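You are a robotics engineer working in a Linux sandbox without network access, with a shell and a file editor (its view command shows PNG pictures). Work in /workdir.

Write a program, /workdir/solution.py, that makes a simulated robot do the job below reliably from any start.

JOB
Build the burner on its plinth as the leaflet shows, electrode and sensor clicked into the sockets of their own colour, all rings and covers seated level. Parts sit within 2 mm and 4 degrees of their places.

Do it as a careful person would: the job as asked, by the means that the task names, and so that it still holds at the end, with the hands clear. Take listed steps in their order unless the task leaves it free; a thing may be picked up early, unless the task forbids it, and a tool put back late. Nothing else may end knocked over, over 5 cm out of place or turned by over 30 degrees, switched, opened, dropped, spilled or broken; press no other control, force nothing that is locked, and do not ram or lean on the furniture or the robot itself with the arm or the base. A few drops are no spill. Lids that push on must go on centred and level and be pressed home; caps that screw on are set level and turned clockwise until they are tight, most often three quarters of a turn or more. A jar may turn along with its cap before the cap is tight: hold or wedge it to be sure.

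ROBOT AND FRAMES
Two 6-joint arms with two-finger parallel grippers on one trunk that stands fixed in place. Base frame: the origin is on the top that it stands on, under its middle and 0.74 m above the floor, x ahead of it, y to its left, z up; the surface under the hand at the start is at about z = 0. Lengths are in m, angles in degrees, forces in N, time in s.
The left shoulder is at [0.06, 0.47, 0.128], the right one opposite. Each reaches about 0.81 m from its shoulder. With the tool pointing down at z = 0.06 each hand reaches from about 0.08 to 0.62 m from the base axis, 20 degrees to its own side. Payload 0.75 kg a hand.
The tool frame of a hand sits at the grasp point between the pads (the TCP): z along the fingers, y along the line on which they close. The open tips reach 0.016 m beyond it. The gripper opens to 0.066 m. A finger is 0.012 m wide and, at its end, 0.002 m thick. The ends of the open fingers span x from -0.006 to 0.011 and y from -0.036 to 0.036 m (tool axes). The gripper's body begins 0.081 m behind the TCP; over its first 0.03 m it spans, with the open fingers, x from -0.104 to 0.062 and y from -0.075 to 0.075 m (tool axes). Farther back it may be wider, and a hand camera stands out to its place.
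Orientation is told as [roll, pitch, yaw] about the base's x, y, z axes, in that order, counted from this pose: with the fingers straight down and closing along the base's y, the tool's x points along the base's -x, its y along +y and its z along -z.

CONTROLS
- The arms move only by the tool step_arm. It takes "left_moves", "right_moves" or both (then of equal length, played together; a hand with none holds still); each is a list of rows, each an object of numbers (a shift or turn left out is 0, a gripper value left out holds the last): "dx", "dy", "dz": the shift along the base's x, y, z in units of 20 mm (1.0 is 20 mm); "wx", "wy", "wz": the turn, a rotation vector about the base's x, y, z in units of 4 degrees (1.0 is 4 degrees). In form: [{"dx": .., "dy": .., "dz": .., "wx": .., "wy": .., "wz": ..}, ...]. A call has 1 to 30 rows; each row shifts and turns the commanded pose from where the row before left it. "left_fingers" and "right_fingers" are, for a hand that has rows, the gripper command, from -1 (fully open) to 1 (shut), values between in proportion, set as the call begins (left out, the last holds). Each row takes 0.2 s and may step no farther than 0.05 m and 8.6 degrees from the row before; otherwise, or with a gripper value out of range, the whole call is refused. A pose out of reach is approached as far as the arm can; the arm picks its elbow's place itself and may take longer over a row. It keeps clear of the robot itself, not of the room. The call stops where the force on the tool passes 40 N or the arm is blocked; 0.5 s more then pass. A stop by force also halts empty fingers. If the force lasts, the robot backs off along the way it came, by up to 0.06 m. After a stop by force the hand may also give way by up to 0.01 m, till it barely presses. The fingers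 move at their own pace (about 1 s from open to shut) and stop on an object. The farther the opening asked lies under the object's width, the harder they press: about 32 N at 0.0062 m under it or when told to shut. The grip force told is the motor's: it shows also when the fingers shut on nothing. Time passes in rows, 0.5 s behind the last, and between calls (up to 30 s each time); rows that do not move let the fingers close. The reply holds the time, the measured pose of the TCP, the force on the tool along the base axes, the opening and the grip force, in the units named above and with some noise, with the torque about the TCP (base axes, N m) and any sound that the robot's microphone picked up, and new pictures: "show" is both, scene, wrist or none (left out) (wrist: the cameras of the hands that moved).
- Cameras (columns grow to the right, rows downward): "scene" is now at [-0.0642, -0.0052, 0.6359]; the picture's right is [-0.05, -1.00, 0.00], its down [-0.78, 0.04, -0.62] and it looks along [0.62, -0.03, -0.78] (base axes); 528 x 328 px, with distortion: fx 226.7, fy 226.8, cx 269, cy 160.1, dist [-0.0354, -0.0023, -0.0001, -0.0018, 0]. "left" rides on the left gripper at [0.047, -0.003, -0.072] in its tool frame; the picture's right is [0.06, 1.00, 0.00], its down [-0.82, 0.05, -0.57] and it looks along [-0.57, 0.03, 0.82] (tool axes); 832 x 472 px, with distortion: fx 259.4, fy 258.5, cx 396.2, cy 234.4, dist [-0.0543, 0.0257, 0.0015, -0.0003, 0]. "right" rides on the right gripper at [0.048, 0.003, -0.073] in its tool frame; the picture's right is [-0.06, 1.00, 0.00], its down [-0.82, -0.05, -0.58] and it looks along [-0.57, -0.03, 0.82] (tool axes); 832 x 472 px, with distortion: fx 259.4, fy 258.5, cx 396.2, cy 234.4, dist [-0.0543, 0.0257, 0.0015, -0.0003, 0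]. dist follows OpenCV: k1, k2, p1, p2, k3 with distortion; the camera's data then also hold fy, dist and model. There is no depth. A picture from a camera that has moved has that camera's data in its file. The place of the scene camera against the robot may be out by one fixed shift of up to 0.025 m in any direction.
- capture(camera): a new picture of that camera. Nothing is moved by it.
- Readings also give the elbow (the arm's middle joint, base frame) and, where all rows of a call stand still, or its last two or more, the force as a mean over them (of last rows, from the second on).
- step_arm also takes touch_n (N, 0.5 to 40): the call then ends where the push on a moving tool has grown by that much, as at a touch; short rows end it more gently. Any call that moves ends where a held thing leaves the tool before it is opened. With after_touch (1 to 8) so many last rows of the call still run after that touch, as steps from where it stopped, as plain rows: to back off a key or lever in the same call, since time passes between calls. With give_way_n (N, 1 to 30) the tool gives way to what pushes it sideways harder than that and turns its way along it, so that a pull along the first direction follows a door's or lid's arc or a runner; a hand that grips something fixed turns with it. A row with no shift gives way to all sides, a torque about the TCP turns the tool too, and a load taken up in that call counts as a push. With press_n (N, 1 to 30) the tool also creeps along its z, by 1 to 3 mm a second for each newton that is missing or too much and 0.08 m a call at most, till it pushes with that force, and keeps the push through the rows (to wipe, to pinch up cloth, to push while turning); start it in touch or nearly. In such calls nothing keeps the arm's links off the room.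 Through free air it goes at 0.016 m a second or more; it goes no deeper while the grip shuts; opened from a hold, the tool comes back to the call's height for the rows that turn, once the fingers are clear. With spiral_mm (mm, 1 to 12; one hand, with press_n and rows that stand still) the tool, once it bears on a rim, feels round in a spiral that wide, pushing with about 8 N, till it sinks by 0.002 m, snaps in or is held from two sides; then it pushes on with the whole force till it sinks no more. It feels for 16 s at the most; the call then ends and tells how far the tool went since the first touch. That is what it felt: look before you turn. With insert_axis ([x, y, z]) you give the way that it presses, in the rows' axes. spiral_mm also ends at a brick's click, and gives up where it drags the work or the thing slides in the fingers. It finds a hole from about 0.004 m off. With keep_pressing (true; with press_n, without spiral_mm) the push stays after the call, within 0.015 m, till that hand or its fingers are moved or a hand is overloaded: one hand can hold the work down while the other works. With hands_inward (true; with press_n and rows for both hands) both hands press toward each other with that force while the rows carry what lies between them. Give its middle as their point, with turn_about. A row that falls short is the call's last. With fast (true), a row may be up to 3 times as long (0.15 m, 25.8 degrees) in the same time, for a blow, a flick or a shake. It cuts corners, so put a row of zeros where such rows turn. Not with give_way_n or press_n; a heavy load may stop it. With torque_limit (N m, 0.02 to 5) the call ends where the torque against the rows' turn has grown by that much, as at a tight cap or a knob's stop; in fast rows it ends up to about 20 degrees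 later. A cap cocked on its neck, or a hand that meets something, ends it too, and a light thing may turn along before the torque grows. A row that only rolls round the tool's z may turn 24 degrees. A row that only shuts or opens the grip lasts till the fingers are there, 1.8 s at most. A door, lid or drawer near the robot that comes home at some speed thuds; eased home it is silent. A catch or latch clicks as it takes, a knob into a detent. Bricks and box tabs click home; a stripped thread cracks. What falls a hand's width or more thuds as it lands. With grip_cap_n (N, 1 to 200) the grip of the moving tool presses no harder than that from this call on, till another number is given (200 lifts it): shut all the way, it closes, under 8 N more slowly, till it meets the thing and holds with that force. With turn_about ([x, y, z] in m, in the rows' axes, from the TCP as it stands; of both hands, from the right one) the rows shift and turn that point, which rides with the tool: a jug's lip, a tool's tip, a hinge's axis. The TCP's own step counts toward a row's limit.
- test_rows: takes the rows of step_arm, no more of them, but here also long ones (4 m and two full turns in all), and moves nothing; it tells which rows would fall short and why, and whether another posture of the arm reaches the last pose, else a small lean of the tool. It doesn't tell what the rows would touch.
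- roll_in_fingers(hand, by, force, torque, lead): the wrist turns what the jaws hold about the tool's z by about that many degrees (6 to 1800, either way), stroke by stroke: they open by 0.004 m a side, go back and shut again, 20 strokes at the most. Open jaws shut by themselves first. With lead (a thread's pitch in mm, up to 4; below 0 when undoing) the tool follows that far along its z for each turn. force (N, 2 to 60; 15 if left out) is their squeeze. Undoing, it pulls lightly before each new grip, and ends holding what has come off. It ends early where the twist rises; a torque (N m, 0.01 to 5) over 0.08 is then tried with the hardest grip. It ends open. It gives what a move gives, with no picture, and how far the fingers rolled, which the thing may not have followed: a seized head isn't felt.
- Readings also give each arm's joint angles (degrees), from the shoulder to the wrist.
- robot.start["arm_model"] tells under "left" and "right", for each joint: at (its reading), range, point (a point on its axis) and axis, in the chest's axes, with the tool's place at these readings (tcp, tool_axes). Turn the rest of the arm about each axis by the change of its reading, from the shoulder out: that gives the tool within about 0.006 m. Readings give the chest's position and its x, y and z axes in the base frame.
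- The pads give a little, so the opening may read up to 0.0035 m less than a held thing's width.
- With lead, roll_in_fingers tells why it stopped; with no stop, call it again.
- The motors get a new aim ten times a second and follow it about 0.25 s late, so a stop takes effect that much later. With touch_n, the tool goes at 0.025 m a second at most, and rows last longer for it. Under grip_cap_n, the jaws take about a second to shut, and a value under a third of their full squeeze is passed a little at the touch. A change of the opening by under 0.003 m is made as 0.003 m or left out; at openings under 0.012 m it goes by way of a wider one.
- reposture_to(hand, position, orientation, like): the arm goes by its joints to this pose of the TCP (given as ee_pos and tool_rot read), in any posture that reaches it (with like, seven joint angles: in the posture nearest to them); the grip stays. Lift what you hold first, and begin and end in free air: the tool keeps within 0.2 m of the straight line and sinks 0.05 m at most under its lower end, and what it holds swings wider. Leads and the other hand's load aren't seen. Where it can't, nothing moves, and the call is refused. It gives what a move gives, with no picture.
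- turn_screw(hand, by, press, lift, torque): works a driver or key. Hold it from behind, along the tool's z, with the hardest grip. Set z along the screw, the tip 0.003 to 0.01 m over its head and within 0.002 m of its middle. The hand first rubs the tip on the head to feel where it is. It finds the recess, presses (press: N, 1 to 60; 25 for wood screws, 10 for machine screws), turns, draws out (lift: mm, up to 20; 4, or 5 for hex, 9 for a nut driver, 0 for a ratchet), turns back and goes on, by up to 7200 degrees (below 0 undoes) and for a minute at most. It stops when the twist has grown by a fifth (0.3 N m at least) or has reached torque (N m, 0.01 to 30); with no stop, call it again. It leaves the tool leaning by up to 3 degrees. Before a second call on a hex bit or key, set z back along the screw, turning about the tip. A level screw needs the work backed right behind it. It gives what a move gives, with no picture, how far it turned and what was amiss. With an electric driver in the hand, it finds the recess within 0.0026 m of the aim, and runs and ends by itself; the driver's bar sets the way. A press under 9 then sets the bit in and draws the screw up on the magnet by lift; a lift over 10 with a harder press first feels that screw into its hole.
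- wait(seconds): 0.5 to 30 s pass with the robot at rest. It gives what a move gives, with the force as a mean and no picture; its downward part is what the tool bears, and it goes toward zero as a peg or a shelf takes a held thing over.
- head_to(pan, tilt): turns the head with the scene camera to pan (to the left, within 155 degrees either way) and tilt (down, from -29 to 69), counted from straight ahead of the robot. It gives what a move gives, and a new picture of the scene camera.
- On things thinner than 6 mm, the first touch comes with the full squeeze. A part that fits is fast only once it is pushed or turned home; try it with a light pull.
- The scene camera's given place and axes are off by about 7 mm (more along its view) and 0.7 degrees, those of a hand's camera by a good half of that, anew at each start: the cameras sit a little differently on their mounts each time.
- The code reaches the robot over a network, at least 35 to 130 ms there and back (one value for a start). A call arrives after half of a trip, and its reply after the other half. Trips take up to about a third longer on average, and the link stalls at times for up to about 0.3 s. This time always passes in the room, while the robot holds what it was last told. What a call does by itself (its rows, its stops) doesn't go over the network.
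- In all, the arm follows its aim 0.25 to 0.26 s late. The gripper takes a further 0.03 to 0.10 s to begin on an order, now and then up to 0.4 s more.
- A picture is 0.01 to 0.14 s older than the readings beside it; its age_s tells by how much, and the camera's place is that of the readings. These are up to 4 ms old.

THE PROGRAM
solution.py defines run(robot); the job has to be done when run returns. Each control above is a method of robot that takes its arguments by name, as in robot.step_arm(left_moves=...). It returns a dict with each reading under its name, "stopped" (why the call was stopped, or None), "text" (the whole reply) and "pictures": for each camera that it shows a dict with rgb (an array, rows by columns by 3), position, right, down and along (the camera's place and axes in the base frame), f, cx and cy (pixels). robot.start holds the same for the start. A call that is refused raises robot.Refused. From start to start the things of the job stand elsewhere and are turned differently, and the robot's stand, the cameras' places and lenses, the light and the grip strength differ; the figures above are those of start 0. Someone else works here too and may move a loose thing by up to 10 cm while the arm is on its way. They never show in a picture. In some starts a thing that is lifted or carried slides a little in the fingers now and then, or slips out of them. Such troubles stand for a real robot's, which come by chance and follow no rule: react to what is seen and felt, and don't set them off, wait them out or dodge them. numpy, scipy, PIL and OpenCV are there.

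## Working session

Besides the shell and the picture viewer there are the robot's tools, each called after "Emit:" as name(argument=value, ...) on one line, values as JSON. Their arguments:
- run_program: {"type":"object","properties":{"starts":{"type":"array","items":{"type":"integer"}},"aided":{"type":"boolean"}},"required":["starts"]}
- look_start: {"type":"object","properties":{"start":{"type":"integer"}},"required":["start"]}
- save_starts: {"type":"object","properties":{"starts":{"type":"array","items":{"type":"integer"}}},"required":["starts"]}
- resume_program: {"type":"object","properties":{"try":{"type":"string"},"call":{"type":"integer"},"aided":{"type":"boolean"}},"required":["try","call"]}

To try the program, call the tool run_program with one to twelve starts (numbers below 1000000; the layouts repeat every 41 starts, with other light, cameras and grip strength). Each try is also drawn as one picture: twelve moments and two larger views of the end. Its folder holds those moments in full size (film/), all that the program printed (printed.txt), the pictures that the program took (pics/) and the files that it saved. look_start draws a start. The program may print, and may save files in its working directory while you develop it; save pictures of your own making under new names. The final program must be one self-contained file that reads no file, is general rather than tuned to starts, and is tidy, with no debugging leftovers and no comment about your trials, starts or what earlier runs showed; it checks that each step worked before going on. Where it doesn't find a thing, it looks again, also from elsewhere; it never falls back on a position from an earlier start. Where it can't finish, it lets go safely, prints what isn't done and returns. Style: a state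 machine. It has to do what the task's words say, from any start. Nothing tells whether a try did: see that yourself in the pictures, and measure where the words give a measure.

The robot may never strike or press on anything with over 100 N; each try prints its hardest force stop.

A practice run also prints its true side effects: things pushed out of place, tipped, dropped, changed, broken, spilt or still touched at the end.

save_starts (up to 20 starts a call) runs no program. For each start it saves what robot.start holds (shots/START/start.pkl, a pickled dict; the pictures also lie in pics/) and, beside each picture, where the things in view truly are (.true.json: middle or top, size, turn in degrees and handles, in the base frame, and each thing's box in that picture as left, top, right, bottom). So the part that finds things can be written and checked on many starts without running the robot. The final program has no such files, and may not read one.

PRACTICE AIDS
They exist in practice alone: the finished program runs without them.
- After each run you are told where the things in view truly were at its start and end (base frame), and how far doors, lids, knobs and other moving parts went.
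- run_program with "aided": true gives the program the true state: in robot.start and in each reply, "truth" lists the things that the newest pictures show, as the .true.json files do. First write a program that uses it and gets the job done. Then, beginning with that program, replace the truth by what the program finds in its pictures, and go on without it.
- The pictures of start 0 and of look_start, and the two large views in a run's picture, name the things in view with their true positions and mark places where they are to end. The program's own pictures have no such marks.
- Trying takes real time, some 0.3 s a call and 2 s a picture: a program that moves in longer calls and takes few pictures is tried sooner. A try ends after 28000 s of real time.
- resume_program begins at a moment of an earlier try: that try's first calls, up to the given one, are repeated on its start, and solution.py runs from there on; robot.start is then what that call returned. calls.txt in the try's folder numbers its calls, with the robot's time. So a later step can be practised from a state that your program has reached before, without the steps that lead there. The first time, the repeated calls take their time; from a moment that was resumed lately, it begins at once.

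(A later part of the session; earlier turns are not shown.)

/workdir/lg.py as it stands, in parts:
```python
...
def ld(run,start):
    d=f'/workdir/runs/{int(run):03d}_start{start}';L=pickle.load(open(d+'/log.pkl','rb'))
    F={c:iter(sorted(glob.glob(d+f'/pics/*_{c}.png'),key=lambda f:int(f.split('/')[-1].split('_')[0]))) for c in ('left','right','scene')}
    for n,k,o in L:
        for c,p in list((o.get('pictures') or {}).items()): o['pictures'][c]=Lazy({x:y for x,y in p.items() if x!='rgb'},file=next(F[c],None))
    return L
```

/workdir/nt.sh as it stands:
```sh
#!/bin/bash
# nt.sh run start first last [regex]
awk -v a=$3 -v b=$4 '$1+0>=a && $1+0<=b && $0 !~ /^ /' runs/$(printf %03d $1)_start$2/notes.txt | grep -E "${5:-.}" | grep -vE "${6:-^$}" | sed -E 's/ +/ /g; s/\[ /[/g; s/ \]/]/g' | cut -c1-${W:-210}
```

Emit:
run_program(starts=[120,121,122,123,124,125,126,127,128,129,130,131])

```text
start 120: the program ran to its end; ended at 1238 s after 878 calls; force stops 1, the hardest at 40 N; side effects: none; picture: runs/035_start120/film.png
truly, at the start (base frame, m): burner plinth middle [0.3, -0.02, 0.023], turned -90.0 degrees; mixing tube middle [0.161, 0.135, 0.017], turned 134.0 degrees; spoked burner head middle [0.434, 0.23, 0.023], turned -89.0 degrees; brass flame ring middle [0.334, 0.402, 0.019], turned 8.0 degrees; black cover ring middle [0.377, -0.254, 0.019], turned 41.0 degrees; small brass crown middle [0.339, -0.481, 0.01], turned -127.0 degrees; small black cover middle [0.243, -0.228, 0.02], turned 160.0 degrees; spark electrode middle [0.435, -0.385, 0.036], turned -90.0 degrees; flame sensor middle [0.375, -0.385, 0.036], turned -90.0 degrees; burner parts board middle [0.34, -0.3, 0.012], turned -90.0 degrees; burner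 ring board middle [0.34, 0.26, 0.006], turned -90.0 degrees; burner leaflet middle [0.617, -0.019, 0.133], turned -91.0 degrees
truly, at the end (base frame, m): burner plinth middle [0.298, -0.019, 0.023], turned -89.0 degrees; mixing tube middle [0.299, -0.019, 0.05], turned 154.0 degrees; spoked burner head middle [0.299, -0.019, 0.05], turned -87.0 degrees; brass flame ring middle [0.3, -0.019, 0.062], turned -52.0 degrees; black cover ring middle [0.301, -0.02, 0.07], turned 53.0 degrees; small brass crown middle [0.299, -0.019, 0.065], turned -62.0 degrees; small black cover middle [0.299, -0.02, 0.076], turned -40.0 degrees; spark electrode middle [0.297, 0.014, 0.056], turned -31.0 degrees; flame sensor middle [0.331, -0.018, 0.056], turned -73.0 degrees; burner parts board middle [0.339, -0.3, 0.012], turned -90.0 degrees; burner ring board middle [0.34, 0.26, 0.006], turned -90.0 degrees; teal t-shirt middle [0.245, -0.648, 0.022], its own corners (two of the hem, then the upper outer ends) [[0.268, -0.699, 0.003], [0.239, -0.644, 0.002], [0.307, -0.616, 0.001], [0.13, -0.692, 0.001]], the middle of its top edge [0.21, -0.603, 0.002], 22% lying open
flame sensor: the plinth was moved
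brass crown: the plinth was moved
black cover: it is not between the fingers
black cover: it is not where it was seen
black cover: it is not where it was seen
black cover: it is not where it was seen
black cover: it is not between the fingers
The burner is built.

start 121: the program ran to its end; ended at 1006 s after 724 calls; force stops 0; side effects: none; picture: runs/035_start121/film.png
truly, at the start (base frame, m): burner plinth middle [0.306, -0.021, 0.023], turned -91.0 degrees; mixing tube middle [0.157, 0.05, 0.017], turned 11.0 degrees; spoked burner head middle [0.399, 0.225, 0.023], turned -45.0 degrees; brass flame ring middle [0.297, 0.401, 0.019], turned 165.0 degrees; black cover ring middle [0.428, -0.279, 0.019], turned -91.0 degrees; small brass crown middle [0.249, -0.33, 0.022], turned -44.0 degrees; small black cover middle [0.171, -0.223, 0.01], turned -63.0 degrees; spark electrode middle [0.435, -0.385, 0.036], turned -90.0 degrees; flame sensor middle [0.375, -0.385, 0.036], turned -90.0 degrees; burner parts board middle [0.34, -0.3, 0.012], turned -90.0 degrees; burner leaflet middle [0.605, -0.02, 0.133], turned -90.0 degrees; burner ring board middle [0.324, 0.279, 0.006], turned -85.0 degrees
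truly, at the end (base frame, m): burner plinth middle [0.306, -0.021, 0.023], turned -91.0 degrees; mixing tube middle [0.305, -0.021, 0.05], turned -79.0 degrees; spoked burner head middle [0.305, -0.02, 0.05], turned -92.0 degrees; brass flame ring middle [0.305, -0.021, 0.062], turned 111.0 degrees; black cover ring middle [0.306, -0.02, 0.07], turned -45.0 degrees; small brass crown middle [0.305, -0.021, 0.065], turned -34.0 degrees; small black cover middle [0.304, -0.022, 0.076], turned -45.0 degrees; spark electrode middle [0.306, 0.012, 0.056], turned -34.0 degrees; flame sensor middle [0.338, -0.021, 0.056], turned -94.0 degrees; burner ring board middle [0.324, 0.279, 0.006], turned -85.0 degrees; burner parts board middle [0.34, -0.3, 0.012], turned -90.0 degrees; teal t-shirt middle [0.246, -0.648, 0.022], its own corners (two of the hem, then the upper outer ends) [[0.269, -0.698, 0.003], [0.24, -0.644, 0.002], [0.307, -0.615, 0.001], [0.131, -0.692, 0.001]], the middle of its top edge [0.21, -0.603, 0.002], 22% lying open
mixing tube: the plinth was moved
brass ring: it does not sit well
black cover: it is not between the fingers
black cover: it is not where it was seen
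black cover: the plinth was moved
The burner is built.

start 122: the program ran to its end; ended at 1557 s after 1009 calls; force stops 0; side effects: none; picture: runs/035_start122/film.png
truly, at the start (base frame, m): burner plinth middle [0.301, -0.007, 0.023], turned -93.0 degrees; mixing tube middle [0.242, 0.141, 0.029], turned 79.0 degrees; spoked burner head middle [0.378, 0.214, 0.023], turned -151.0 degrees; brass flame ring middle [0.307, 0.373, 0.019], turned -5.0 degrees; black cover ring middle [0.386, -0.23, 0.019], turned -26.0 degrees; small brass crown middle [0.189, -0.316, 0.022], turned 49.0 degrees; small black cover middle [0.218, -0.229, 0.02], turned 92.0 degrees; spark electrode middle [0.435, -0.385, 0.036], turned -90.0 degrees; flame sensor middle [0.375, -0.385, 0.036], turned -90.0 degrees; burner parts board middle [0.34, -0.3, 0.012], turned -90.0 degrees; burner ring board middle [0.34, 0.26, 0.006], turned -90.0 degrees; burner leaflet middle [0.605, -0.02, 0.133], turned -90.0 degrees
truly, at the end (base frame, m): burner plinth middle [0.301, -0.007, 0.023], turned -93.0 degrees; mixing tube middle [0.301, -0.007, 0.05], turned 45.0 degrees; spoked burner head middle [0.302, -0.007, 0.05], turned -93.0 degrees; brass flame ring middle [0.338, 0.091, 0.042], turned -7.0 degrees; black cover ring middle [0.384, -0.232, 0.019], turned -27.0 degrees; small brass crown middle [0.186, -0.315, 0.022], turned 48.0 degrees; small black cover middle [0.216, -0.228, 0.02], turned 92.0 degrees; spark electrode middle [0.303, 0.026, 0.056], turned -42.0 degrees; flame sensor middle [0.334, -0.009, 0.056], turned -112.0 degrees; burner parts board middle [0.337, -0.301, 0.012], turned -91.0 degrees; burner ring board middle [0.34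, 0.26, 0.006], turned -90.0 degrees; teal t-shirt middle [0.246, -0.648, 0.022], its own corners (two of the hem, then the upper outer ends) [[0.269, -0.698, 0.003], [0.24, -0.644, 0.002], [0.307, -0.615, 0.001], [0.131, -0.692, 0.001]], the middle of its top edge [0.21, -0.603, 0.002], 22% lying open
spark electrode: it does not click
spark electrode: it is not where it was seen
brass ring: it was moved
brass ring: it is not between the fingers
brass ring: it is not where it was seen
brass ring: it is not where it was seen
brass ring: it is not where it was seen
brass ring: it is not where it was seen
brass ring: it is not where it was seen
brass ring: it is not where it was seen
brass ring: it is not where it was seen
brass ring: it is not where it was seen
brass ring: it is not where it was seen
Not done: brass ring, black ring, brass crown, black cover

start 123: the program ran to its end; ended at 855 s after 635 calls; force stops 0; side effects: none; picture: runs/035_start123/film.png
truly, at the start (base frame, m): burner plinth middle [0.336, -0.033, 0.023], turned 89.0 degrees; mixing tube middle [0.157, 0.085, 0.017], turned 159.0 degrees; spoked burner head middle [0.471, 0.287, 0.023], turned -162.0 degrees; brass flame ring middle [0.305, 0.312, 0.019], turned 165.0 degrees; black cover ring middle [0.411, -0.289, 0.019], turned -169.0 degrees; small brass crown middle [0.374, -0.48, 0.01], turned -22.0 degrees; small black cover middle [0.25, -0.24, 0.02], turned -90.0 degrees; spark electrode middle [0.435, -0.385, 0.036], turned -90.0 degrees; flame sensor middle [0.375, -0.385, 0.036], turned -90.0 degrees; burner parts board middle [0.34, -0.3, 0.012], turned -90.0 degrees; burner ring board middle [0.34, 0.26, 0.006], turned -90.0 degrees;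 burner leaflet middle [0.605, -0.02, 0.133], turned -90.0 degrees; teal t-shirt middle [0.245, -0.648, 0.022], its own corners (two of the hem, then the upper outer ends) [[0.268, -0.699, 0.003], [0.239, -0.644, 0.002], [0.307, -0.616, 0.001], [0.13, -0.692, 0.001]], the middle of its top edge [0.21, -0.603, 0.002], 22% lying open
truly, at the end (base frame, m): burner plinth middle [0.336, -0.032, 0.023], turned 89.0 degrees; mixing tube middle [0.336, -0.033, 0.05], turned 152.0 degrees; spoked burner head middle [0.336, -0.032, 0.05], turned 90.0 degrees; brass flame ring middle [0.335, -0.032, 0.062], turned 164.0 degrees; black cover ring middle [0.335, -0.032, 0.07], turned -177.0 degrees; small brass crown middle [0.336, -0.034, 0.065], turned 61.0 degrees; small black cover middle [0.336, -0.034, 0.076], turned -95.0 degrees; spark electrode middle [0.335, -0.065, 0.056], turned -43.0 degrees; flame sensor middle [0.303, -0.032, 0.056], turned -54.0 degrees; burner ring board middle [0.34, 0.26, 0.006], turned -90.0 degrees; burner parts board middle [0.34, -0.3, 0.012], turned -90.0 degrees; teal t-shirt middle [0.245, -0.648, 0.022], its own corners (two of the hem, then the upper outer ends) [[0.268, -0.699, 0.003], [0.239, -0.644, 0.002], [0.307, -0.616, 0.001], [0.13, -0.692, 0.001]], the middle of its top edge [0.21, -0.603, 0.002], 22% lying open
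spark electrode: the plinth was moved
mixing tube: it does not go home
spoked head: the plinth was moved
black ring: it is not between the fingers
The burner is built.

start 124: the program ran to its end; ended at 1099 s after 803 calls; force stops 0; side effects: none; picture: runs/035_start124/film.png
truly, at the start (base frame, m): burner plinth middle [0.304, -0.017, 0.023], turned -87.0 degrees; mixing tube middle [0.15, 0.156, 0.017], turned -51.0 degrees; spoked burner head middle [0.394, 0.203, 0.023], turned -50.0 degrees; brass flame ring middle [0.317, 0.382, 0.019], turned -64.0 degrees; black cover ring middle [0.413, -0.248, 0.019], turned -95.0 degrees; small brass crown middle [0.214, -0.425, 0.022], turned -166.0 degrees; small black cover middle [0.294, -0.202, 0.02], turned 146.0 degrees; spark electrode middle [0.435, -0.385, 0.036], turned -90.0 degrees; flame sensor middle [0.375, -0.385, 0.036], turned -90.0 degrees; burner parts board middle [0.34, -0.3, 0.012], turned -90.0 degrees; burner leaflet middle [0.612, -0.033, 0.133], turned -91.0 degrees; burner ring board middle [0.324, 0.263, 0.006], turned -90.0 degrees; teal t-shirt middle [0.246, -0.648, 0.022], its own corners (two of the hem, then the upper outer ends) [[0.269, -0.698, 0.003], [0.24, -0.644, 0.002], [0.307, -0.615, 0.001], [0.131, -0.692, 0.001]], the middle of its top edge [0.21, -0.603, 0.002], 22% lying open
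truly, at the end (base frame, m): burner plinth middle [0.304, -0.017, 0.023], turned -87.0 degrees; mixing tube middle [0.304, -0.016, 0.05], turned -26.0 degrees; spoked burner head middle [0.304, -0.017, 0.05], turned -87.0 degrees; brass flame ring middle [0.303, -0.017, 0.062], turned -103.0 degrees; black cover ring middle [0.304, -0.017, 0.07], turned -56.0 degrees; small brass crown middle [0.304, -0.016, 0.065], turned -113.0 degrees; small black cover middle [0.304, -0.016, 0.076], turned 156.0 degrees; spark electrode middle [0.302, 0.016, 0.056], turned -82.0 degrees; flame sensor middle [0.337, -0.015, 0.056], turned -48.0 degrees; burner parts board middle [0.339, -0.299, 0.012], turned -90.0 degrees; burner ring board middle [0.324, 0.263, 0.006], turned -90.0 degrees; teal t-shirt middle [0.246, -0.648, 0.022], its own corners (two of the hem, then the upper outer ends) [[0.269, -0.698, 0.003], [0.24, -0.644, 0.002], [0.307, -0.615, 0.001], [0.131, -0.692, 0.001]], the middle of its top edge [0.21, -0.603, 0.002], 22% lying open
spark electrode: it does not click
spark electrode: the plinth was moved
brass ring: it is not between the fingers
brass ring: the plinth was moved
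black cover: it was moved
The burner is built.

start 125: the program ran to its end; ended at 1121 s after 806 calls; force stops 0; side effects: none; picture: runs/035_start125/film.png
truly, at the start (base frame, m): burner plinth middle [0.372, -0.025, 0.023], turned -89.0 degrees; mixing tube middle [0.193, 0.125, 0.029], turned -134.0 degrees; spoked burner head middle [0.363, 0.208, 0.023], turned -111.0 degrees; brass flame ring middle [0.3, 0.408, 0.018], turned -119.0 degrees; black cover ring middle [0.388, -0.229, 0.019], turned -109.0 degrees; small brass crown middle [0.383, -0.47, 0.01], turned -159.0 degrees; small black cover middle [0.233, -0.223, 0.02], turned 48.0 degrees; spark electrode middle [0.435, -0.385, 0.036], turned -90.0 degrees; flame sensor middle [0.375, -0.385, 0.036], turned -90.0 degrees; burner parts board middle [0.34, -0.3, 0.012], turned -90.0 degrees; burner ring board middle [0.34, 0.26, 0.006], turned -90.0 degrees; burner leaflet middle [0.619, 0.005, 0.133], turned -89.0 degrees
truly, at the end (base frame, m): burner plinth middle [0.373, -0.025, 0.023], turned -89.0 degrees; mixing tube middle [0.373, -0.025, 0.05], turned 175.0 degrees; spoked burner head middle [0.373, -0.026, 0.05], turned -89.0 degrees; brass flame ring middle [0.374, -0.025, 0.062], turned 146.0 degrees; black cover ring middle [0.373, -0.025, 0.07], turned -109.0 degrees; small brass crown middle [0.373, -0.026, 0.065], turned -136.0 degrees; small black cover middle [0.373, -0.026, 0.076], turned 24.0 degrees; spark electrode middle [0.372, 0.007, 0.056], turned -37.0 degrees; flame sensor middle [0.405, -0.025, 0.056], turned -53.0 degrees; burner parts board middle [0.34, -0.3, 0.012], turned -90.0 degrees; burner ring board middle [0.34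, 0.26, 0.006], turned -90.0 degrees; teal t-shirt middle [0.246, -0.648, 0.022], its own corners (two of the hem, then the upper outer ends) [[0.269, -0.698, 0.003], [0.24, -0.644, 0.002], [0.307, -0.615, 0.001], [0.131, -0.692, 0.001]], the middle of its top edge [0.21, -0.603, 0.002], 22% lying open
spark electrode: it does not click
spark electrode: it is not where it was seen
spoked head: it does not go home
black ring: the plinth was moved
brass crown: it is not between the fingers
black cover: it does not sit well
The burner is built.

start 126: the program ran to its end; ended at 931 s after 675 calls; force stops 0; side effects: none; picture: runs/035_start126/film.png
truly, at the start (base frame, m): burner plinth middle [0.3, -0.02, 0.023], turned -90.0 degrees; mixing tube middle [0.155, -0.019, 0.017], turned 30.0 degrees; spoked burner head middle [0.462, 0.286, 0.023], turned -7.0 degrees; brass flame ring middle [0.289, 0.401, 0.019], turned 132.0 degrees; black cover ring middle [0.385, -0.295, 0.019], turned -179.0 degrees; small brass crown middle [0.207, -0.434, 0.022], turned 33.0 degrees; small black cover middle [0.244, -0.223, 0.02], turned 78.0 degrees; spark electrode middle [0.419, -0.378, 0.036], turned -89.0 degrees; flame sensor middle [0.359, -0.379, 0.036], turned -89.0 degrees; burner parts board middle [0.322, -0.295, 0.012], turned -89.0 degrees; burner ring board middle [0.34, 0.26, 0.006], turned -90.0 degrees; burner leaflet middle [0.618, -0.029, 0.133], turned -91.0 degrees
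truly, at the end (base frame, m): burner plinth middle [0.3, -0.02, 0.023], turned -90.0 degrees; mixing tube middle [0.3, -0.02, 0.05], turned -50.0 degrees; spoked burner head middle [0.3, -0.02, 0.05], turned -90.0 degrees; brass flame ring middle [0.301, -0.02, 0.062], turned 71.0 degrees; black cover ring middle [0.3, -0.02, 0.07], turned -139.0 degrees; small brass crown middle [0.301, -0.019, 0.065], turned 60.0 degrees; small black cover middle [0.301, -0.02, 0.076], turned 117.0 degrees; spark electrode middle [0.3, 0.013, 0.056], turned -29.0 degrees; flame sensor middle [0.333, -0.02, 0.056], turned -52.0 degrees; burner parts board middle [0.321, -0.295, 0.012], turned -89.0 degrees; burner ring board middle [0.34, 0.26, 0.006], turned -90.0 degrees; teal t-shirt middle [0.246, -0.648, 0.022], its own corners (two of the hem, then the upper outer ends) [[0.269, -0.698, 0.003], [0.24, -0.644, 0.002], [0.307, -0.615, 0.001], [0.131, -0.692, 0.001]], the middle of its top edge [0.21, -0.603, 0.002], 22% lying open
black ring: it is not where it was seen
black ring: the plinth was moved
black cover: it is not between the fingers
black cover: the plinth was moved
The burner is built.

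start 127: the program ran to its end; ended at 1194 s after 788 calls; force stops 0; side effects: none; picture: runs/035_start127/film.png
truly, at the start (base frame, m): burner plinth middle [0.259, -0.072, 0.023], turned -78.0 degrees; mixing tube middle [0.158, 0.109, 0.017], turned 173.0 degrees; spoked burner head middle [0.371, 0.142, 0.023], turned 0.0 degrees; brass flame ring middle [0.3, 0.275, 0.019], turned -90.0 degrees; black cover ring middle [0.405, -0.29, 0.019], turned -90.0 degrees; small brass crown middle [0.321, -0.471, 0.022], turned -77.0 degrees; small black cover middle [0.263, -0.314, 0.02], turned -147.0 degrees; spark electrode middle [0.435, -0.435, 0.036], turned -90.0 degrees; flame sensor middle [0.375, -0.435, 0.036], turned -90.0 degrees; burner parts board middle [0.34, -0.35, 0.012], turned -90.0 degrees; burner ring board middle [0.34, 0.21, 0.006], turned -90.0 degrees; teal t-shirt middle [0.246, -0.698, 0.022], its own corners (two of the hem, then the upper outer ends) [[0.269, -0.748, 0.003], [0.24, -0.694, 0.002], [0.307, -0.665, 0.001], [0.131, -0.742, 0.001]], the middle of its top edge [0.21, -0.653, 0.002], 22% lying open
truly, at the end (base frame, m): burner plinth middle [0.259, -0.072, 0.023], turned -78.0 degrees; mixing tube middle [0.26, -0.072, 0.05], turned -131.0 degrees; spoked burner head middle [0.259, -0.072, 0.05], turned -77.0 degrees; brass flame ring middle [0.258, -0.072, 0.062], turned -61.0 degrees; black cover ring middle [0.259, -0.073, 0.07], turned -51.0 degrees; small brass crown middle [0.26, -0.072, 0.065], turned -18.0 degrees; small black cover middle [0.26, -0.072, 0.076], turned -129.0 degrees; spark electrode middle [0.253, -0.041, 0.056], turned -26.0 degrees; flame sensor middle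 [0.291, -0.066, 0.056], turned -61.0 degrees; burner parts board middle [0.34, -0.35, 0.012], turned -90.0 degrees; burner ring board middle [0.34, 0.21, 0.006], turned -90.0 degrees; teal t-shirt middle [0.246, -0.698, 0.022], its own corners (two of the hem, then the upper outer ends) [[0.269, -0.748, 0.003], [0.24, -0.694, 0.002], [0.307, -0.665, 0.001], [0.131, -0.742, 0.001]], the middle of its top edge [0.21, -0.653, 0.002], 22% lying open
spark electrode: it does not click
spark electrode: it is not where it was seen
spark electrode: it is not where it was seen
mixing tube: the plinth was moved
brass ring: it is not between the fingers
The burner is built.

start 128: the program ran to its end; ended at 1692 s after 1089 calls; force stops 1, the hardest at 40 N; side effects: none; picture: runs/035_start128/film.png
truly, at the start (base frame, m): burner plinth middle [0.3, -0.02, 0.023], turned -90.0 degrees; mixing tube middle [0.173, 0.07, 0.017], turned -178.0 degrees; spoked burner head middle [0.47, 0.296, 0.023], turned 84.0 degrees; brass flame ring middle [0.294, 0.387, 0.019], turned 119.0 degrees; black cover ring middle [0.416, -0.292, 0.019], turned 93.0 degrees; small brass crown middle [0.3, -0.361, 0.022], turned 38.0 degrees; small black cover middle [0.191, -0.226, 0.02], turned 134.0 degrees; spark electrode middle [0.435, -0.385, 0.036], turned -90.0 degrees; flame sensor middle [0.375, -0.385, 0.036], turned -90.0 degrees; burner parts board middle [0.34, -0.3, 0.012], turned -90.0 degrees; burner leaflet middle [0.605, -0.02, 0.133], turned -90.0 degrees; burner ring board middle [0.33, 0.28, 0.006], turned -89.0 degrees; teal t-shirt middle [0.245, -0.648, 0.022], its own corners (two of the hem, then the upper outer ends) [[0.268,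 -0.699, 0.003], [0.239, -0.644, 0.002], [0.307, -0.616, 0.001], [0.13, -0.692, 0.001]], the middle of its top edge [0.21, -0.603, 0.002], 22% lying open
truly, at the end (base frame, m): burner plinth middle [0.3, -0.02, 0.023], turned -90.0 degrees; mixing tube middle [0.3, -0.02, 0.05], turned 82.0 degrees; spoked burner head middle [0.3, -0.021, 0.05], turned -90.0 degrees; brass flame ring middle [0.339, 0.084, 0.036], turned 63.0 degrees; black cover ring middle [0.416, -0.292, 0.019], turned 93.0 degrees; small brass crown middle [0.3, -0.361, 0.022], turned 38.0 degrees; small black cover middle [0.191, -0.226, 0.02], turned 134.0 degrees; spark electrode middle [0.3, 0.013, 0.056], turned -26.0 degrees; flame sensor middle [0.332, -0.02, 0.056], turned -54.0 degrees; burner parts board middle [0.34, -0.3, 0.012], turned -90.0 degrees; burner ring board middle [0.33, 0.281, 0.006], turned -89.0 degrees; teal t-shirt middle [0.245, -0.648, 0.022], its own corners (two of the hem, then the upper outer ends) [[0.268, -0.699, 0.003], [0.239, -0.644, 0.002], [0.307, -0.616, 0.001], [0.13, -0.692, 0.001]], the middle of its top edge [0.21, -0.603, 0.002], 22% lying open
brass ring: the arm was stopped on its way
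brass ring: it is not where it was seen
brass ring: it is not where it was seen
brass ring: it is not where it was seen
brass ring: it is not where it was seen
brass ring: it is not where it was seen
brass ring: it is not where it was seen
brass ring: it is not where it was seen
brass ring: it is not where it was seen
brass ring: it was not found
brass ring: it is not where it was seen
brass ring: it is not where it was seen
brass ring: it was not found
brass ring: it is not where it was seen
Not done: brass ring, black ring, brass crown, black cover

start 129: the program ran to its end; ended at 915 s after 659 calls; force stops 0; side effects: none; picture: runs/035_start129/film.png
truly, at the start (base frame, m): burner plinth middle [0.303, -0.061, 0.023], turned -91.0 degrees; mixing tube middle [0.212, 0.082, 0.029], turned -157.0 degrees; spoked burner head middle [0.41, 0.15, 0.023], turned -50.0 degrees; brass flame ring middle [0.324, 0.361, 0.018], turned -21.0 degrees; black cover ring middle [0.344, -0.333, 0.019], turned 94.0 degrees; small brass crown middle [0.397, -0.506, 0.016], turned -146.0 degrees; small black cover middle [0.169, -0.291, 0.01], turned -62.0 degrees; spark electrode middle [0.433, -0.428, 0.036], turned -90.0 degrees; flame sensor middle [0.373, -0.428, 0.036], turned -90.0 degrees; burner parts board middle [0.338, -0.344, 0.012], turned -90.0 degrees; burner ring board middle [0.34, 0.21, 0.006], turned -90.0 degrees; burner leaflet middle [0.617, -0.116, 0.133], turned -88.0 degrees; teal t-shirt middle [0.245, -0.698, 0.022], its own corners (two of the hem, then the upper outer ends) [[0.268, -0.749, 0.003], [0.239, -0.694, 0.002], [0.307, -0.666, 0.001], [0.13, -0.742, 0.001]], the middle of its top edge [0.21, -0.653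, 0.002], 22% lying open
truly, at the end (base frame, m): burner plinth middle [0.304, -0.063, 0.023], turned -91.0 degrees; mixing tube middle [0.304, -0.063, 0.05], turned 170.0 degrees; spoked burner head middle [0.305, -0.064, 0.05], turned -91.0 degrees; brass flame ring middle [0.305, -0.064, 0.062], turned -144.0 degrees; black cover ring middle [0.305, -0.064, 0.07], turned 110.0 degrees; small brass crown middle [0.304, -0.063, 0.065], turned -35.0 degrees; small black cover middle [0.304, -0.064, 0.076], turned -36.0 degrees; spark electrode middle [0.305, -0.031, 0.056], turned -32.0 degrees; flame sensor middle [0.337, -0.064, 0.056], turned -26.0 degrees; burner parts board middle [0.337, -0.344, 0.012], turned -90.0 degrees; burner ring board middle [0.34, 0.21, 0.006], turned -90.0 degrees; teal t-shirt middle [0.245, -0.698, 0.022], its own corners (two of the hem, then the upper outer ends) [[0.268, -0.749, 0.003], [0.239, -0.694, 0.002], [0.307, -0.666, 0.001], [0.13, -0.742, 0.001]], the middle of its top edge [0.21, -0.653, 0.002], 22% lying open
spoked head: the plinth was moved
spoked head: it does not go home
black ring: the plinth was moved
black cover: it is not between the fingers
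The burner is built.

start 130: the program ran to its end; ended at 897 s after 648 calls; force stops 0; side effects: none; picture: runs/035_start130/film.png
truly, at the start (base frame, m): burner plinth middle [0.3, -0.02, 0.023], turned -90.0 degrees; mixing tube middle [0.15, 0.17, 0.017], turned -3.0 degrees; spoked burner head middle [0.322, 0.233, 0.023], turned 107.0 degrees; brass flame ring middle [0.267, 0.408, 0.019], turned -131.0 degrees; black cover ring middle [0.403, -0.266, 0.019], turned -170.0 degrees; small brass crown middle [0.432, -0.484, 0.01], turned 84.0 degrees; small black cover middle [0.159, -0.216, 0.008], turned -156.0 degrees; spark electrode middle [0.435, -0.385, 0.036], turned -90.0 degrees; flame sensor middle [0.375, -0.385, 0.036], turned -90.0 degrees; burner parts board middle [0.34, -0.3, 0.012], turned -90.0 degrees; burner ring board middle [0.322, 0.265, 0.006], turned -92.0 degrees; burner leaflet middle [0.615, -0.067, 0.133], turned -91.0 degrees; teal t-shirt middle [0.245, -0.648, 0.022], its own corners (two of the hem, then the upper outer ends) [[0.268, -0.699, 0.003], [0.239, -0.644, 0.002], [0.307, -0.616, 0.001], [0.13, -0.692, 0.001]], the middle of its top edge [0.21, -0.603, 0.002], 22% lying open
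truly, at the end (base frame, m): burner plinth middle [0.3, -0.02, 0.023], turned -90.0 degrees; mixing tube middle [0.3, -0.02, 0.05], turned 8.0 degrees; spoked burner head middle [0.3, -0.02, 0.05], turned -90.0 degrees; brass flame ring middle [0.3, -0.02, 0.062], turned -154.0 degrees; black cover ring middle [0.3, -0.02, 0.07], turned -121.0 degrees; small brass crown middle [0.3, -0.021, 0.065], turned 115.0 degrees; small black cover middle [0.3, -0.02, 0.076], turned -171.0 degrees; spark electrode middle [0.3, 0.013, 0.056], turned -5.0 degrees; flame sensor middle [0.332, -0.02, 0.056], turned -94.0 degrees; burner parts board middle [0.34, -0.3, 0.012], turned -90.0 degrees; burner ring board middle [0.322, 0.265, 0.006], turned -92.0 degrees; teal t-shirt middle [0.245, -0.648, 0.022], its own corners (two of the hem, then the upper outer ends) [[0.268, -0.699, 0.003], [0.239, -0.644, 0.002], [0.307, -0.616, 0.001], [0.13, -0.692, 0.001]], the middle of its top edge [0.21, -0.603, 0.002], 22% lying open
spoked head: the plinth was moved
black ring: the plinth was moved
brass crown: it was moved
black cover: it is not between the fingers
The burner is built.

start 131: the program ran to its end; ended at 858 s after 616 calls; force stops 0; side effects: none; picture: runs/035_start131/film.png
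truly, at the start (base frame, m): burner plinth middle [0.346, -0.026, 0.023], turned 171.0 degrees; mixing tube middle [0.151, -0.056, 0.017], turned 65.0 degrees; spoked burner head middle [0.41, 0.2, 0.023], turned -50.0 degrees; brass flame ring middle [0.364, 0.39, 0.019], turned -31.0 degrees; black cover ring middle [0.401, -0.265, 0.019], turned 2.0 degrees; small brass crown middle [0.294, -0.44, 0.022], turned -9.0 degrees; small black cover middle [0.253, -0.263, 0.02], turned 136.0 degrees; spark electrode middle [0.435, -0.385, 0.036], turned -90.0 degrees; flame sensor middle [0.375, -0.385, 0.036], turned -90.0 degrees; burner parts board middle [0.34, -0.3, 0.012], turned -90.0 degrees; burner ring board middle [0.34, 0.26, 0.006], turned -90.0 degrees; teal t-shirt middle [0.246, -0.648, 0.022], its own corners (two of the hem, then the upper outer ends) [[0.269, -0.698, 0.003], [0.24, -0.644, 0.002], [0.307, -0.615, 0.001], [0.131, -0.692, 0.001]], the middle of its top edge [0.21, -0.603, 0.002], 22% lying open; burner leaflet middle [0.611, -0.014, 0.133], turned -90.0 degrees
truly, at the end (base frame, m): burner plinth middle [0.346, -0.026, 0.023], turned 171.0 degrees; mixing tube middle [0.346, -0.026, 0.05], turned -18.0 degrees; spoked burner head middle [0.346, -0.026, 0.05], turned 171.0 degrees; brass flame ring middle [0.346, -0.025, 0.062], turned -34.0 degrees; black cover ring middle [0.346, -0.025, 0.07], turned 45.0 degrees; small brass crown middle [0.345, -0.026, 0.065], turned 41.0 degrees; small black cover middle [0.346, -0.027, 0.076], turned -75.0 degrees; spark electrode middle [0.378, -0.031, 0.056], turned -95.0 degrees; flame sensor middle [0.341, -0.058, 0.056], turned -52.0 degrees; burner parts board middle [0.339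, -0.3, 0.012], turned -90.0 degrees; burner ring board middle [0.34, 0.26, 0.006], turned -90.0 degrees; teal t-shirt middle [0.246, -0.648, 0.022], its own corners (two of the hem, then the upper outer ends) [[0.269, -0.698, 0.003], [0.24, -0.644, 0.002], [0.307, -0.615, 0.001], [0.131, -0.692, 0.001]], the middle of its top edge [0.21, -0.603, 0.002], 22% lying open
spoked head: the plinth was moved
brass crown: the plinth was moved
black cover: it is not between the fingers
The burner is built.
```

```bash
cd /workdir; for s in 122 128; do grep -E 'PLAN|DROP|MOVED|!!' runs/035_start$s/notes.txt | cut -c1-200; done; ./nt.sh 35 128 300 700 'search brass ring|inspect|SETBACK' '=='; ./nt.sh 35 122 400 700 'search brass ring|inspect|SETBACK' '=='; ls runs/035_start128/film; python3 -c "
import cv2,glob,numpy as np
ims=[cv2.imread(sorted(glob.glob(f'runs/035_start{s}/film/*'))[-1]) for s in (122,128)]
print([i.shape for i in ims]);cv2.imwrite('v/a.png',np.hstack(ims))"
```

```text
0 0.0 PLAN {('bring', 'black ring'), ('latch', 'spark electrode')} {'brass ring'}
119 196.5 MOVED [-66.3 -16.5   0. ][ 0.    0.   -3.98]
465 713.2 DROP brass ring [0.341 0.09  0.093]
0 0.0 PLAN {('bring', 'black ring')} {'brass crown'}
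321 471.5 !! stopped in row 13 (left hand): the held thing left the tool; the commanded pose is now the measured one []
490 743.3 !! stopped in row 2 (right hand): the force on the tool passed its limit at 40 N (the readings are from after the stop); the commanded pose is now the measured one []
307 450.0 inspect 0.33 [0.65 0.63] [-0.103 -0.121 -0.933] [0.301 0.386 0.012] 1.5
321 471.5 SETBACK the arm was stopped on its way
350 503.3 search brass ring 0.24 (array([0.348, 0.085, 0.017]), 2)
358 542.7 inspect 0.16 [0.75 0.59] [-3.627 -4.643 17.838] [0.344 0.079 0.028] 10.7
358 542.7 SETBACK it is not where it was seen
411 598.0 search brass ring 0.13 (array([0.252, 0.041, 0.028]), 9)
418 635.7 inspect 0.04 [1.36 0.22] [0.554 -0.332 -13.865] [0.252 0.039 0.008] 10.5
418 635.7 SETBACK it is not where it was seen
471 692.2 search brass ring 0.15 (array([0.461, -0.104, 0.004]), 2)
520 787.2 inspect 0.05 [0.86 0.39] [-9.079 0.692 16.284] [0.452 -0.102 0.013] 11.2
520 787.2 SETBACK it is not where it was seen
549 819.5 search brass ring 0.23 (array([0.347, 0.065, 0.027]), 11)
557 857.5 inspect 0.16 [0.71 0.61] [0.576 3.164 -0.537] [0.348 0.068 0.02] 8.4
557 857.5 SETBACK it is not where it was seen
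610 913.5 search brass ring 0.17 (array([0.35 , 0.043, 0.015]), 3)
618 953.3 inspect 0.11 [0.68 0.57] [-6.881 10.883 10.002] [0.345 0.054 0.018] 9.8
618 953.3 SETBACK it is not where it was seen
671 1009.6 search brass ring 0.22 (array([0.347, 0.081, 0.018]), 8)
679 1049.5 inspect 0.17 [0.75 0.59] [-3.057 -0.45 14.629] [0.344 0.079 0.026] 11.2
679 1049.5 SETBACK it is not where it was seen
413 625.4 inspect 0.36 [0.63 0.63] [0.166 0.308 -1.162] [0.307 0.374 0.011] 0.3
418 633.8 SETBACK it was moved
447 663.9 search brass ring 0.47 (array([0.37 , 0.314, 0.019]), 1)
455 696.1 inspect 0.35 [0.61 0.57] [0.324 0.188 -1.092] [0.37 0.314 0.011] 0.2
466 714.5 SETBACK it is not between the fingers
519 768.5 search brass ring 0.27 (array([0.338, 0.089, 0.035]), 13)
527 808.1 inspect 0.21 [0.81 0.58] [0.784 3.036 11.825] [0.339 0.091 0.04] 12.1
527 808.1 SETBACK it is not where it was seen
580 862.5 search brass ring 0.17 (array([0.347, -0.063, 0.027]), 1)
586 899.8 inspect 0.06 [0.98 0.4] [1.833 -6.182 70.833] [0.348 -0.069 0.091] 9.2
586 899.8 SETBACK it is not where it was seen
639 954.5 search brass ring 0.15 (array([0.249, -0.052, 0.02]), 10)
645 992.1 inspect 0.02 [0.88 0.21] [9.329 -3.285 4.301] [0.259 -0.056 0.017] 10.1
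645 992.1 SETBACK it is not where it was seen
698 1047.9 search brass ring 0.16 (array([0.243, -0.585, 0.014]), 9)
00_0s.png
01_51s.png
02_94s.png
03_173s.png
04_245s.png
05_377s.png
06_533s.png
07_802s.png
08_944s.png
09_1163s.png
10_1405s.png
11_1692s.png
[(400, 640, 3), (400, 640, 3)]
```

View /workdir/v/a.png

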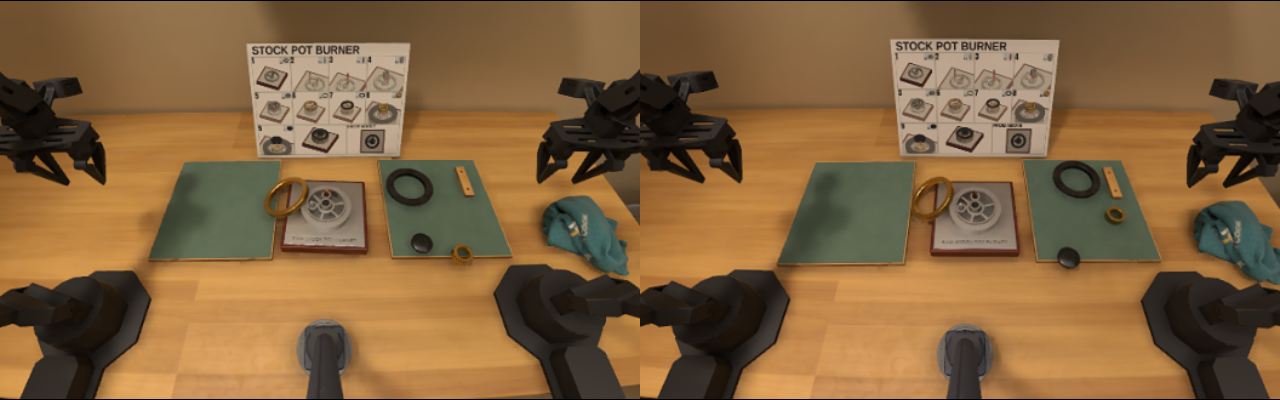

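```bash
cd /workdir; ./nt.sh 35 128 471 520 . 'search' | cut -c1-260 | head -30; echo; grep -n '!!' runs/035_start120/notes.txt | cut -c1-100;  ./nt.sh 35 120 560 878 'DROP|search black|inspect|SETBACK|!!|reach|last look|plans|grip 0 |verify 0' '=='
```

```text
471 692.2 find plinth 0.43 [0.6 0.3 -0.8][-0.03 0.24 -0.09]
471 692.2 == choose brass ring
471 692.2 == latch brass ring
471 692.2 plans [(0.5, 'right', 0, 18), (0.5, 'right', 0, 18), (0.5, 'right', 0, 18), (0.6, 'right', 0, 18)]
473 725.3 swing right [0.5 1.8 10.][0.57 -0.33 -0.03] q [59. 37. 55. 0. 87. -2.]
475 727.8 hover -3.9 0 drag 1.45
475 727.8 reach [-0.3 1. 3.9][0.24 -0.07 -0.06] landing [-0.335 0.972 3.88]
477 730.7 hover -0.3 0 drag 1.45
477 730.7 reach [0.2 0.5 0.3][0.2 0.01 0.04] landing [0.222 0.468 0.29]
478 731.5 steer (0.4, 0.1) [0.1 0.4 0.][-0.02 0.15 0.08]
479 732.4 heard ['heard: pop'] 0
479 732.4 grip 0 0.0014
480 733.4 pressed [-0.2 -0.7 -1.9][-0.09 0.09 -0.18] [9.6 14. 8.2]
481 734.4 pressed [-0.3 -0.9 -1.9][-0.09 0.02 -0.27] [-2. -3.7 2.2]
482 735.4 pressed [-0.4 -1.2 -1.9][-0.06 -0. -0.27] [10.2 15.9 14.6]
483 736.3 pressed [-0.3 -1.2 -1.9][-0.01 -0.03 -0.27] [-3. -5.7 6.5]
484 737.3 pressed [-0.4 -1.2 -2.][-0.17 0.07 -0.27] [-6.4 -9.9 8.7]
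485 738.3 heard ['heard: snap'] 1
485 738.3 pressed [-0.3 -1.2 -2.1][-0.08 -0.04 -0.26] [8.3 14. 23.]
486 739.3 pressed [-0.3 -1.2 -2.1][-0.11 -0.08 -0.25] [1. -0.4 19.4]
487 740.2 pressed [-0.3 -1.2 -2.3][-0.12 -0.07 -0.25] [-5.9 -11.2 15.9]
488 741.2 pressed [-0.3 -1.1 -2.4][-0.1 -0.09 -0.29] [2.9 3.9 27.3]
489 742.2 pressed [-0.3 -1.1 -2.5][-0.1 -0.08 -0.35] [0.4 0.2 29.1]
490 743.3 !! stopped in row 2 (right hand): the force on the tool passed its limit at 40 N (the readings are from after the stop); the commanded pose is now the measured one []
490 743.3 pressed [0.1 -0.9 -2.1][-0.06 -0.27 -0.37] [8. 14. 7.7]
491 744.3 pressed [0.1 -0.9 -2.2][-0.04 -0.29 -0.37] [8.7 14.8 9.6]
493 746.2 grip 0.018000000000000002 0.0183
494 747.9 plans [(0.5, 'left', 0, 18), (0.5, 'left', 0, 18), (0.5, 'left', 0, 18), (0.5, 'left', 0, 18)]
497 753.7 swing right [0.4 -0.4 -11.1][-0.18 1.32 0.14] q [16. -34. 117. 0. 95. 15.]
499 757.7 swing left [1.4 -1.6 13.8][0.57 -0.47 0.04] q [60. 35. 60. 3. 89. 6.]

526:569 793.3 !! None ["right hand out of reach, approached as far as the arm can: row 8 (row 8: the
630:764 1078.7 !! stopped in row 5 (left hand): the force on the tool passed its limit at 40 N (the 
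631:766 1081.5 !! None ['left hand out of reach, approached as far as the arm can: row 3 (row 3: the
564 774.6 search black cover 0.66 (array([0.266, 0.008, 0.057]), 16)
564 774.6 plans [(19.1, 'right', 18, 63), (19.1, 'right', 12, 63), (19.2, 'left', 18, 63), (19.3, 'left', 12, 63)]
569 793.3 !! None ["right hand out of reach, approached as far as the arm can: row 8 (row 8: the arm would meet the robot's body; short by 0.006 m and 2.0 degrees)"]
570 794.2 inspect 0.17 [0.43 0.22] [7.027 1.152 7.66] [0.273 0.01 0.059] 13.7
570 794.2 SETBACK it is not where it was seen
622 850.2 search black cover 0.37 (array([0.28 , -0.015, 0.067]), 20)
622 850.2 plans [(19.8, 'left', 18, 58), (19.9, 'left', 12, 58), (19.9, 'right', 12, 58), (19.9, 'right', 18, 58)]
630 878.6 inspect 0.16 [0.32 0.38] [6.465 -0.623 9.124] [0.287 -0.012 0.071] 32.4
630 878.6 SETBACK it is not where it was seen
682 935.2 search black cover 0.34 (array([0.273, -0.046, 0.066]), 6)
682 935.2 plans [(18.1, 'left', 12, 63), (18.2, 'left', 18, 63), (18.3, 'left', 6, 63), (18.7, 'right', 12, 63)]
685 957.7 allows left hand would fall short: row 17, 18 (row 17: the arm would meet the robot's body; short by 0.005 m and 1.0 degrees; no clear posture reaches the last pose from here; it does with the tool tu
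691 965.9 inspect 0.23 [0.56 0.15] [0.025 7.066 -12.288] [0.274 -0.039 0.048] 11.2
691 965.9 SETBACK it is not where it was seen
743 1022.3 search black cover 0.36 (array([0.339, -0.021, 0.063]), 11)
743 1022.3 plans [(19.9, 'right', 12, 63), (20.0, 'right', 18, 63), (20.0, 'left', 6, 63), (20.1, 'right', 6, 63)]
749 1050.5 inspect 0.54 [0.43 0.23] [2.037 8.621 -19.103] [0.337 -0.013 0.038] 33.8
749 1050.5 plans [(21.1, 'left', 24, 63), (21.6, 'right', 18, 63), (22.0, 'right', 24, 63), (22.1, 'left', 30, 63)]
756 1064.4 last look 0.25 0.2 [0.92 0.14] [0.9 1.7 0.1][-0.01 0.19 0.]
761 1069.2 reach [1.4 -0.9 -1.3][0.3 -0.04 0.14] landing [0.584 -0.91 -2.983]
762 1074.9 grip 0 0.0497
763 1076.8 SETBACK it is not between the fingers
764 1078.7 !! stopped in row 5 (left hand): the force on the tool passed its limit at 40 N (the readings are from after the stop); the commanded pose is now the measured one []
766 1081.5 !! None ['left hand out of reach, approached as far as the arm can: row 3 (row 3: the arm is stretched; short by 0.004 m and 0.0 degrees)']
818 1137.1 search black cover 0.4 (array([0.299, -0.041, 0.066]), 23)
818 1137.1 plans [(3.2, 'right', 0, 18), (4.0, 'left', 0, 18), (5.7, 'right', 6, 18), (5.8, 'left', 6, 18)]
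822 1160.6 reach [0.3 -0.3 1.1][0.14 -0.11 -0.04] landing [0.258 -0.29 1.078]
824 1162.6 grip 0 0.0014
833 1172.4 plans [(22.0, 'right', 18, 63), (22.3, 'right', 12, 63), (22.4, 'right', 24, 63), (23.0, 'right', 18, 63)]
839 1180.9 inspect 0.46 [0.3 0.18] [-7.231 -4.688 12.024] [0.292 -0.044 0.072] 12.2
839 1180.9 plans [(11.1, 'right', 12, 63), (11.2, 'left', 18, 63), (11.8, 'right', 12, 63), (12.8, 'right', 6, 63)]
845 1194.1 last look 0.49 0.45 [0.25 0.2] [0.3 -0.2 1.6][-2.26 -1.2 -0.26]
847 1196.4 reach [-0.1 0.2 -0.6][0.17 -0.07 0.4] landing [-0.142 0.196 -0.579]
848 1197.9 grip 0 0.0476
876 1233.5 verify 0.65 [0.3 0.19] [0.8 0.2 -0.4][-1.27 -0.9 -0.02] level 0.63 [0.569 0.364 -0.656]
```

```bash
cd /workdir; grep -n heard runs/035_start128/notes.txt | cut -c1-100; ./nt.sh 35 128 411 425 . search; grep -h heard runs/03[45]_*/notes.txt | sed -E "s/^[0-9]+ [0-9.]+ //; s/\] [0-9]$//" | sort | uniq -c | sort -rn; python3 - <<'EOF'
from lg import ld
L=ld(35,128)
for i in (412,413,414,415,416,417,418,419):
    n,k,o=L[i];print(i,n,len(k.get('left_moves',k.get('right_moves',[]))),o.get('left_ee_pos'),o.get('right_ee_pos'),o.get('left_contact_force'),o.get('right_contact_force'),[l for l in o['text'].split('\n') if 'heard' in l])
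EOF
```

```text
147:132 217.8 heard ['heard: snap'] 1
213:197 296.1 heard ['heard: snap'] 2
378:413 631.9 heard ['heard: pop'] 1
417:479 732.4 heard ['heard: pop'] 0
424:485 738.3 heard ['heard: snap'] 1
444:508 767.1 heard ['heard: snap'] 2
411 598.0 find plinth 0.46 [0. -0.2 -0.8][0.16 0.27 0.02]
411 598.0 == choose brass ring
411 598.0 == inspect brass ring
411 598.0 plans [(11.8, 'right', 0, 26), (12.1, 'right', 6, 26), (12.3, 'left', 0, 26), (12.4, 'left', 0, 26)]
413 631.9 heard ['heard: pop'] 1
413 631.9 swing right [0.5 2.8 12.9][1.05 -0.54 0.08] q [60. 34. 67. 20. 74. -14.]
415 632.6 allows right hand would fall short: row 7 (row 7: the arm would meet the robot's body; short by 0.007 m and 4.0 degrees; no clear posture reaches the last pose from here; it does with the tool turned 
417 635.0 swing right [-0.6 -1.9 6.7][0.37 0.23 0.12] q [65. 55. 26. 10. 110. -2.]
418 635.7 inspect 0.04 [1.36 0.22] [0.554 -0.332 -13.865] [0.252 0.039 0.008] 10.5
418 635.7 SETBACK it is not where it was seen
418 635.7 == survey brass ring
421 642.7 swing right [0.2 -3. -7.8][-0.72 0.94 -0.18] q [16. -34. 117. 1. 95. 15.]
423 645.8 swing left [-0.7 1.2 9.4][-0.87 -0.34 0.33] q [57. 4. 81. 11. 105. 64.]
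     60 heard ['heard: snap'
     12 heard ['heard: pop'
      3 heard ['heard: snap, snap'
      3 heard ['heard: pop, pop'
      1 heard ['heard: snap, pop'
412 test_rows 16 None None None None []
413 step_arm 16 [0.2276, 0.4206, 0.2436] [0.2656, 0.0225, 0.095] [-0.5, -0.1, -0.8] [-9.1, -17.5, -2.5] ['heard: pop']
414 step_arm 1 [0.2276, 0.4206, 0.2436] [0.2656, 0.023, 0.0952] [1.5, -1.1, 0.0] [-9.1, -17.2, -2.3] []
415 test_rows 8 None None None None []
416 test_rows 8 None None None None []
417 step_arm 8 [0.2276, 0.4206, 0.2437] [0.2544, 0.0306, 0.1015] [1.6, -0.4, 0.8] [-10.0, -22.9, -3.8] []
418 step_arm 1 [0.2276, 0.4206, 0.2437] [0.2542, 0.0307, 0.1014] [2.1, -0.7, 0.5] [-9.0, -20.4, -2.9] []
419 step_arm 5 [0.2275, 0.4206, 0.2437] [0.254, 0.032, 0.1203] [0.8, -0.5, -0.6] [6.2, 13.6, -0.7] []
```

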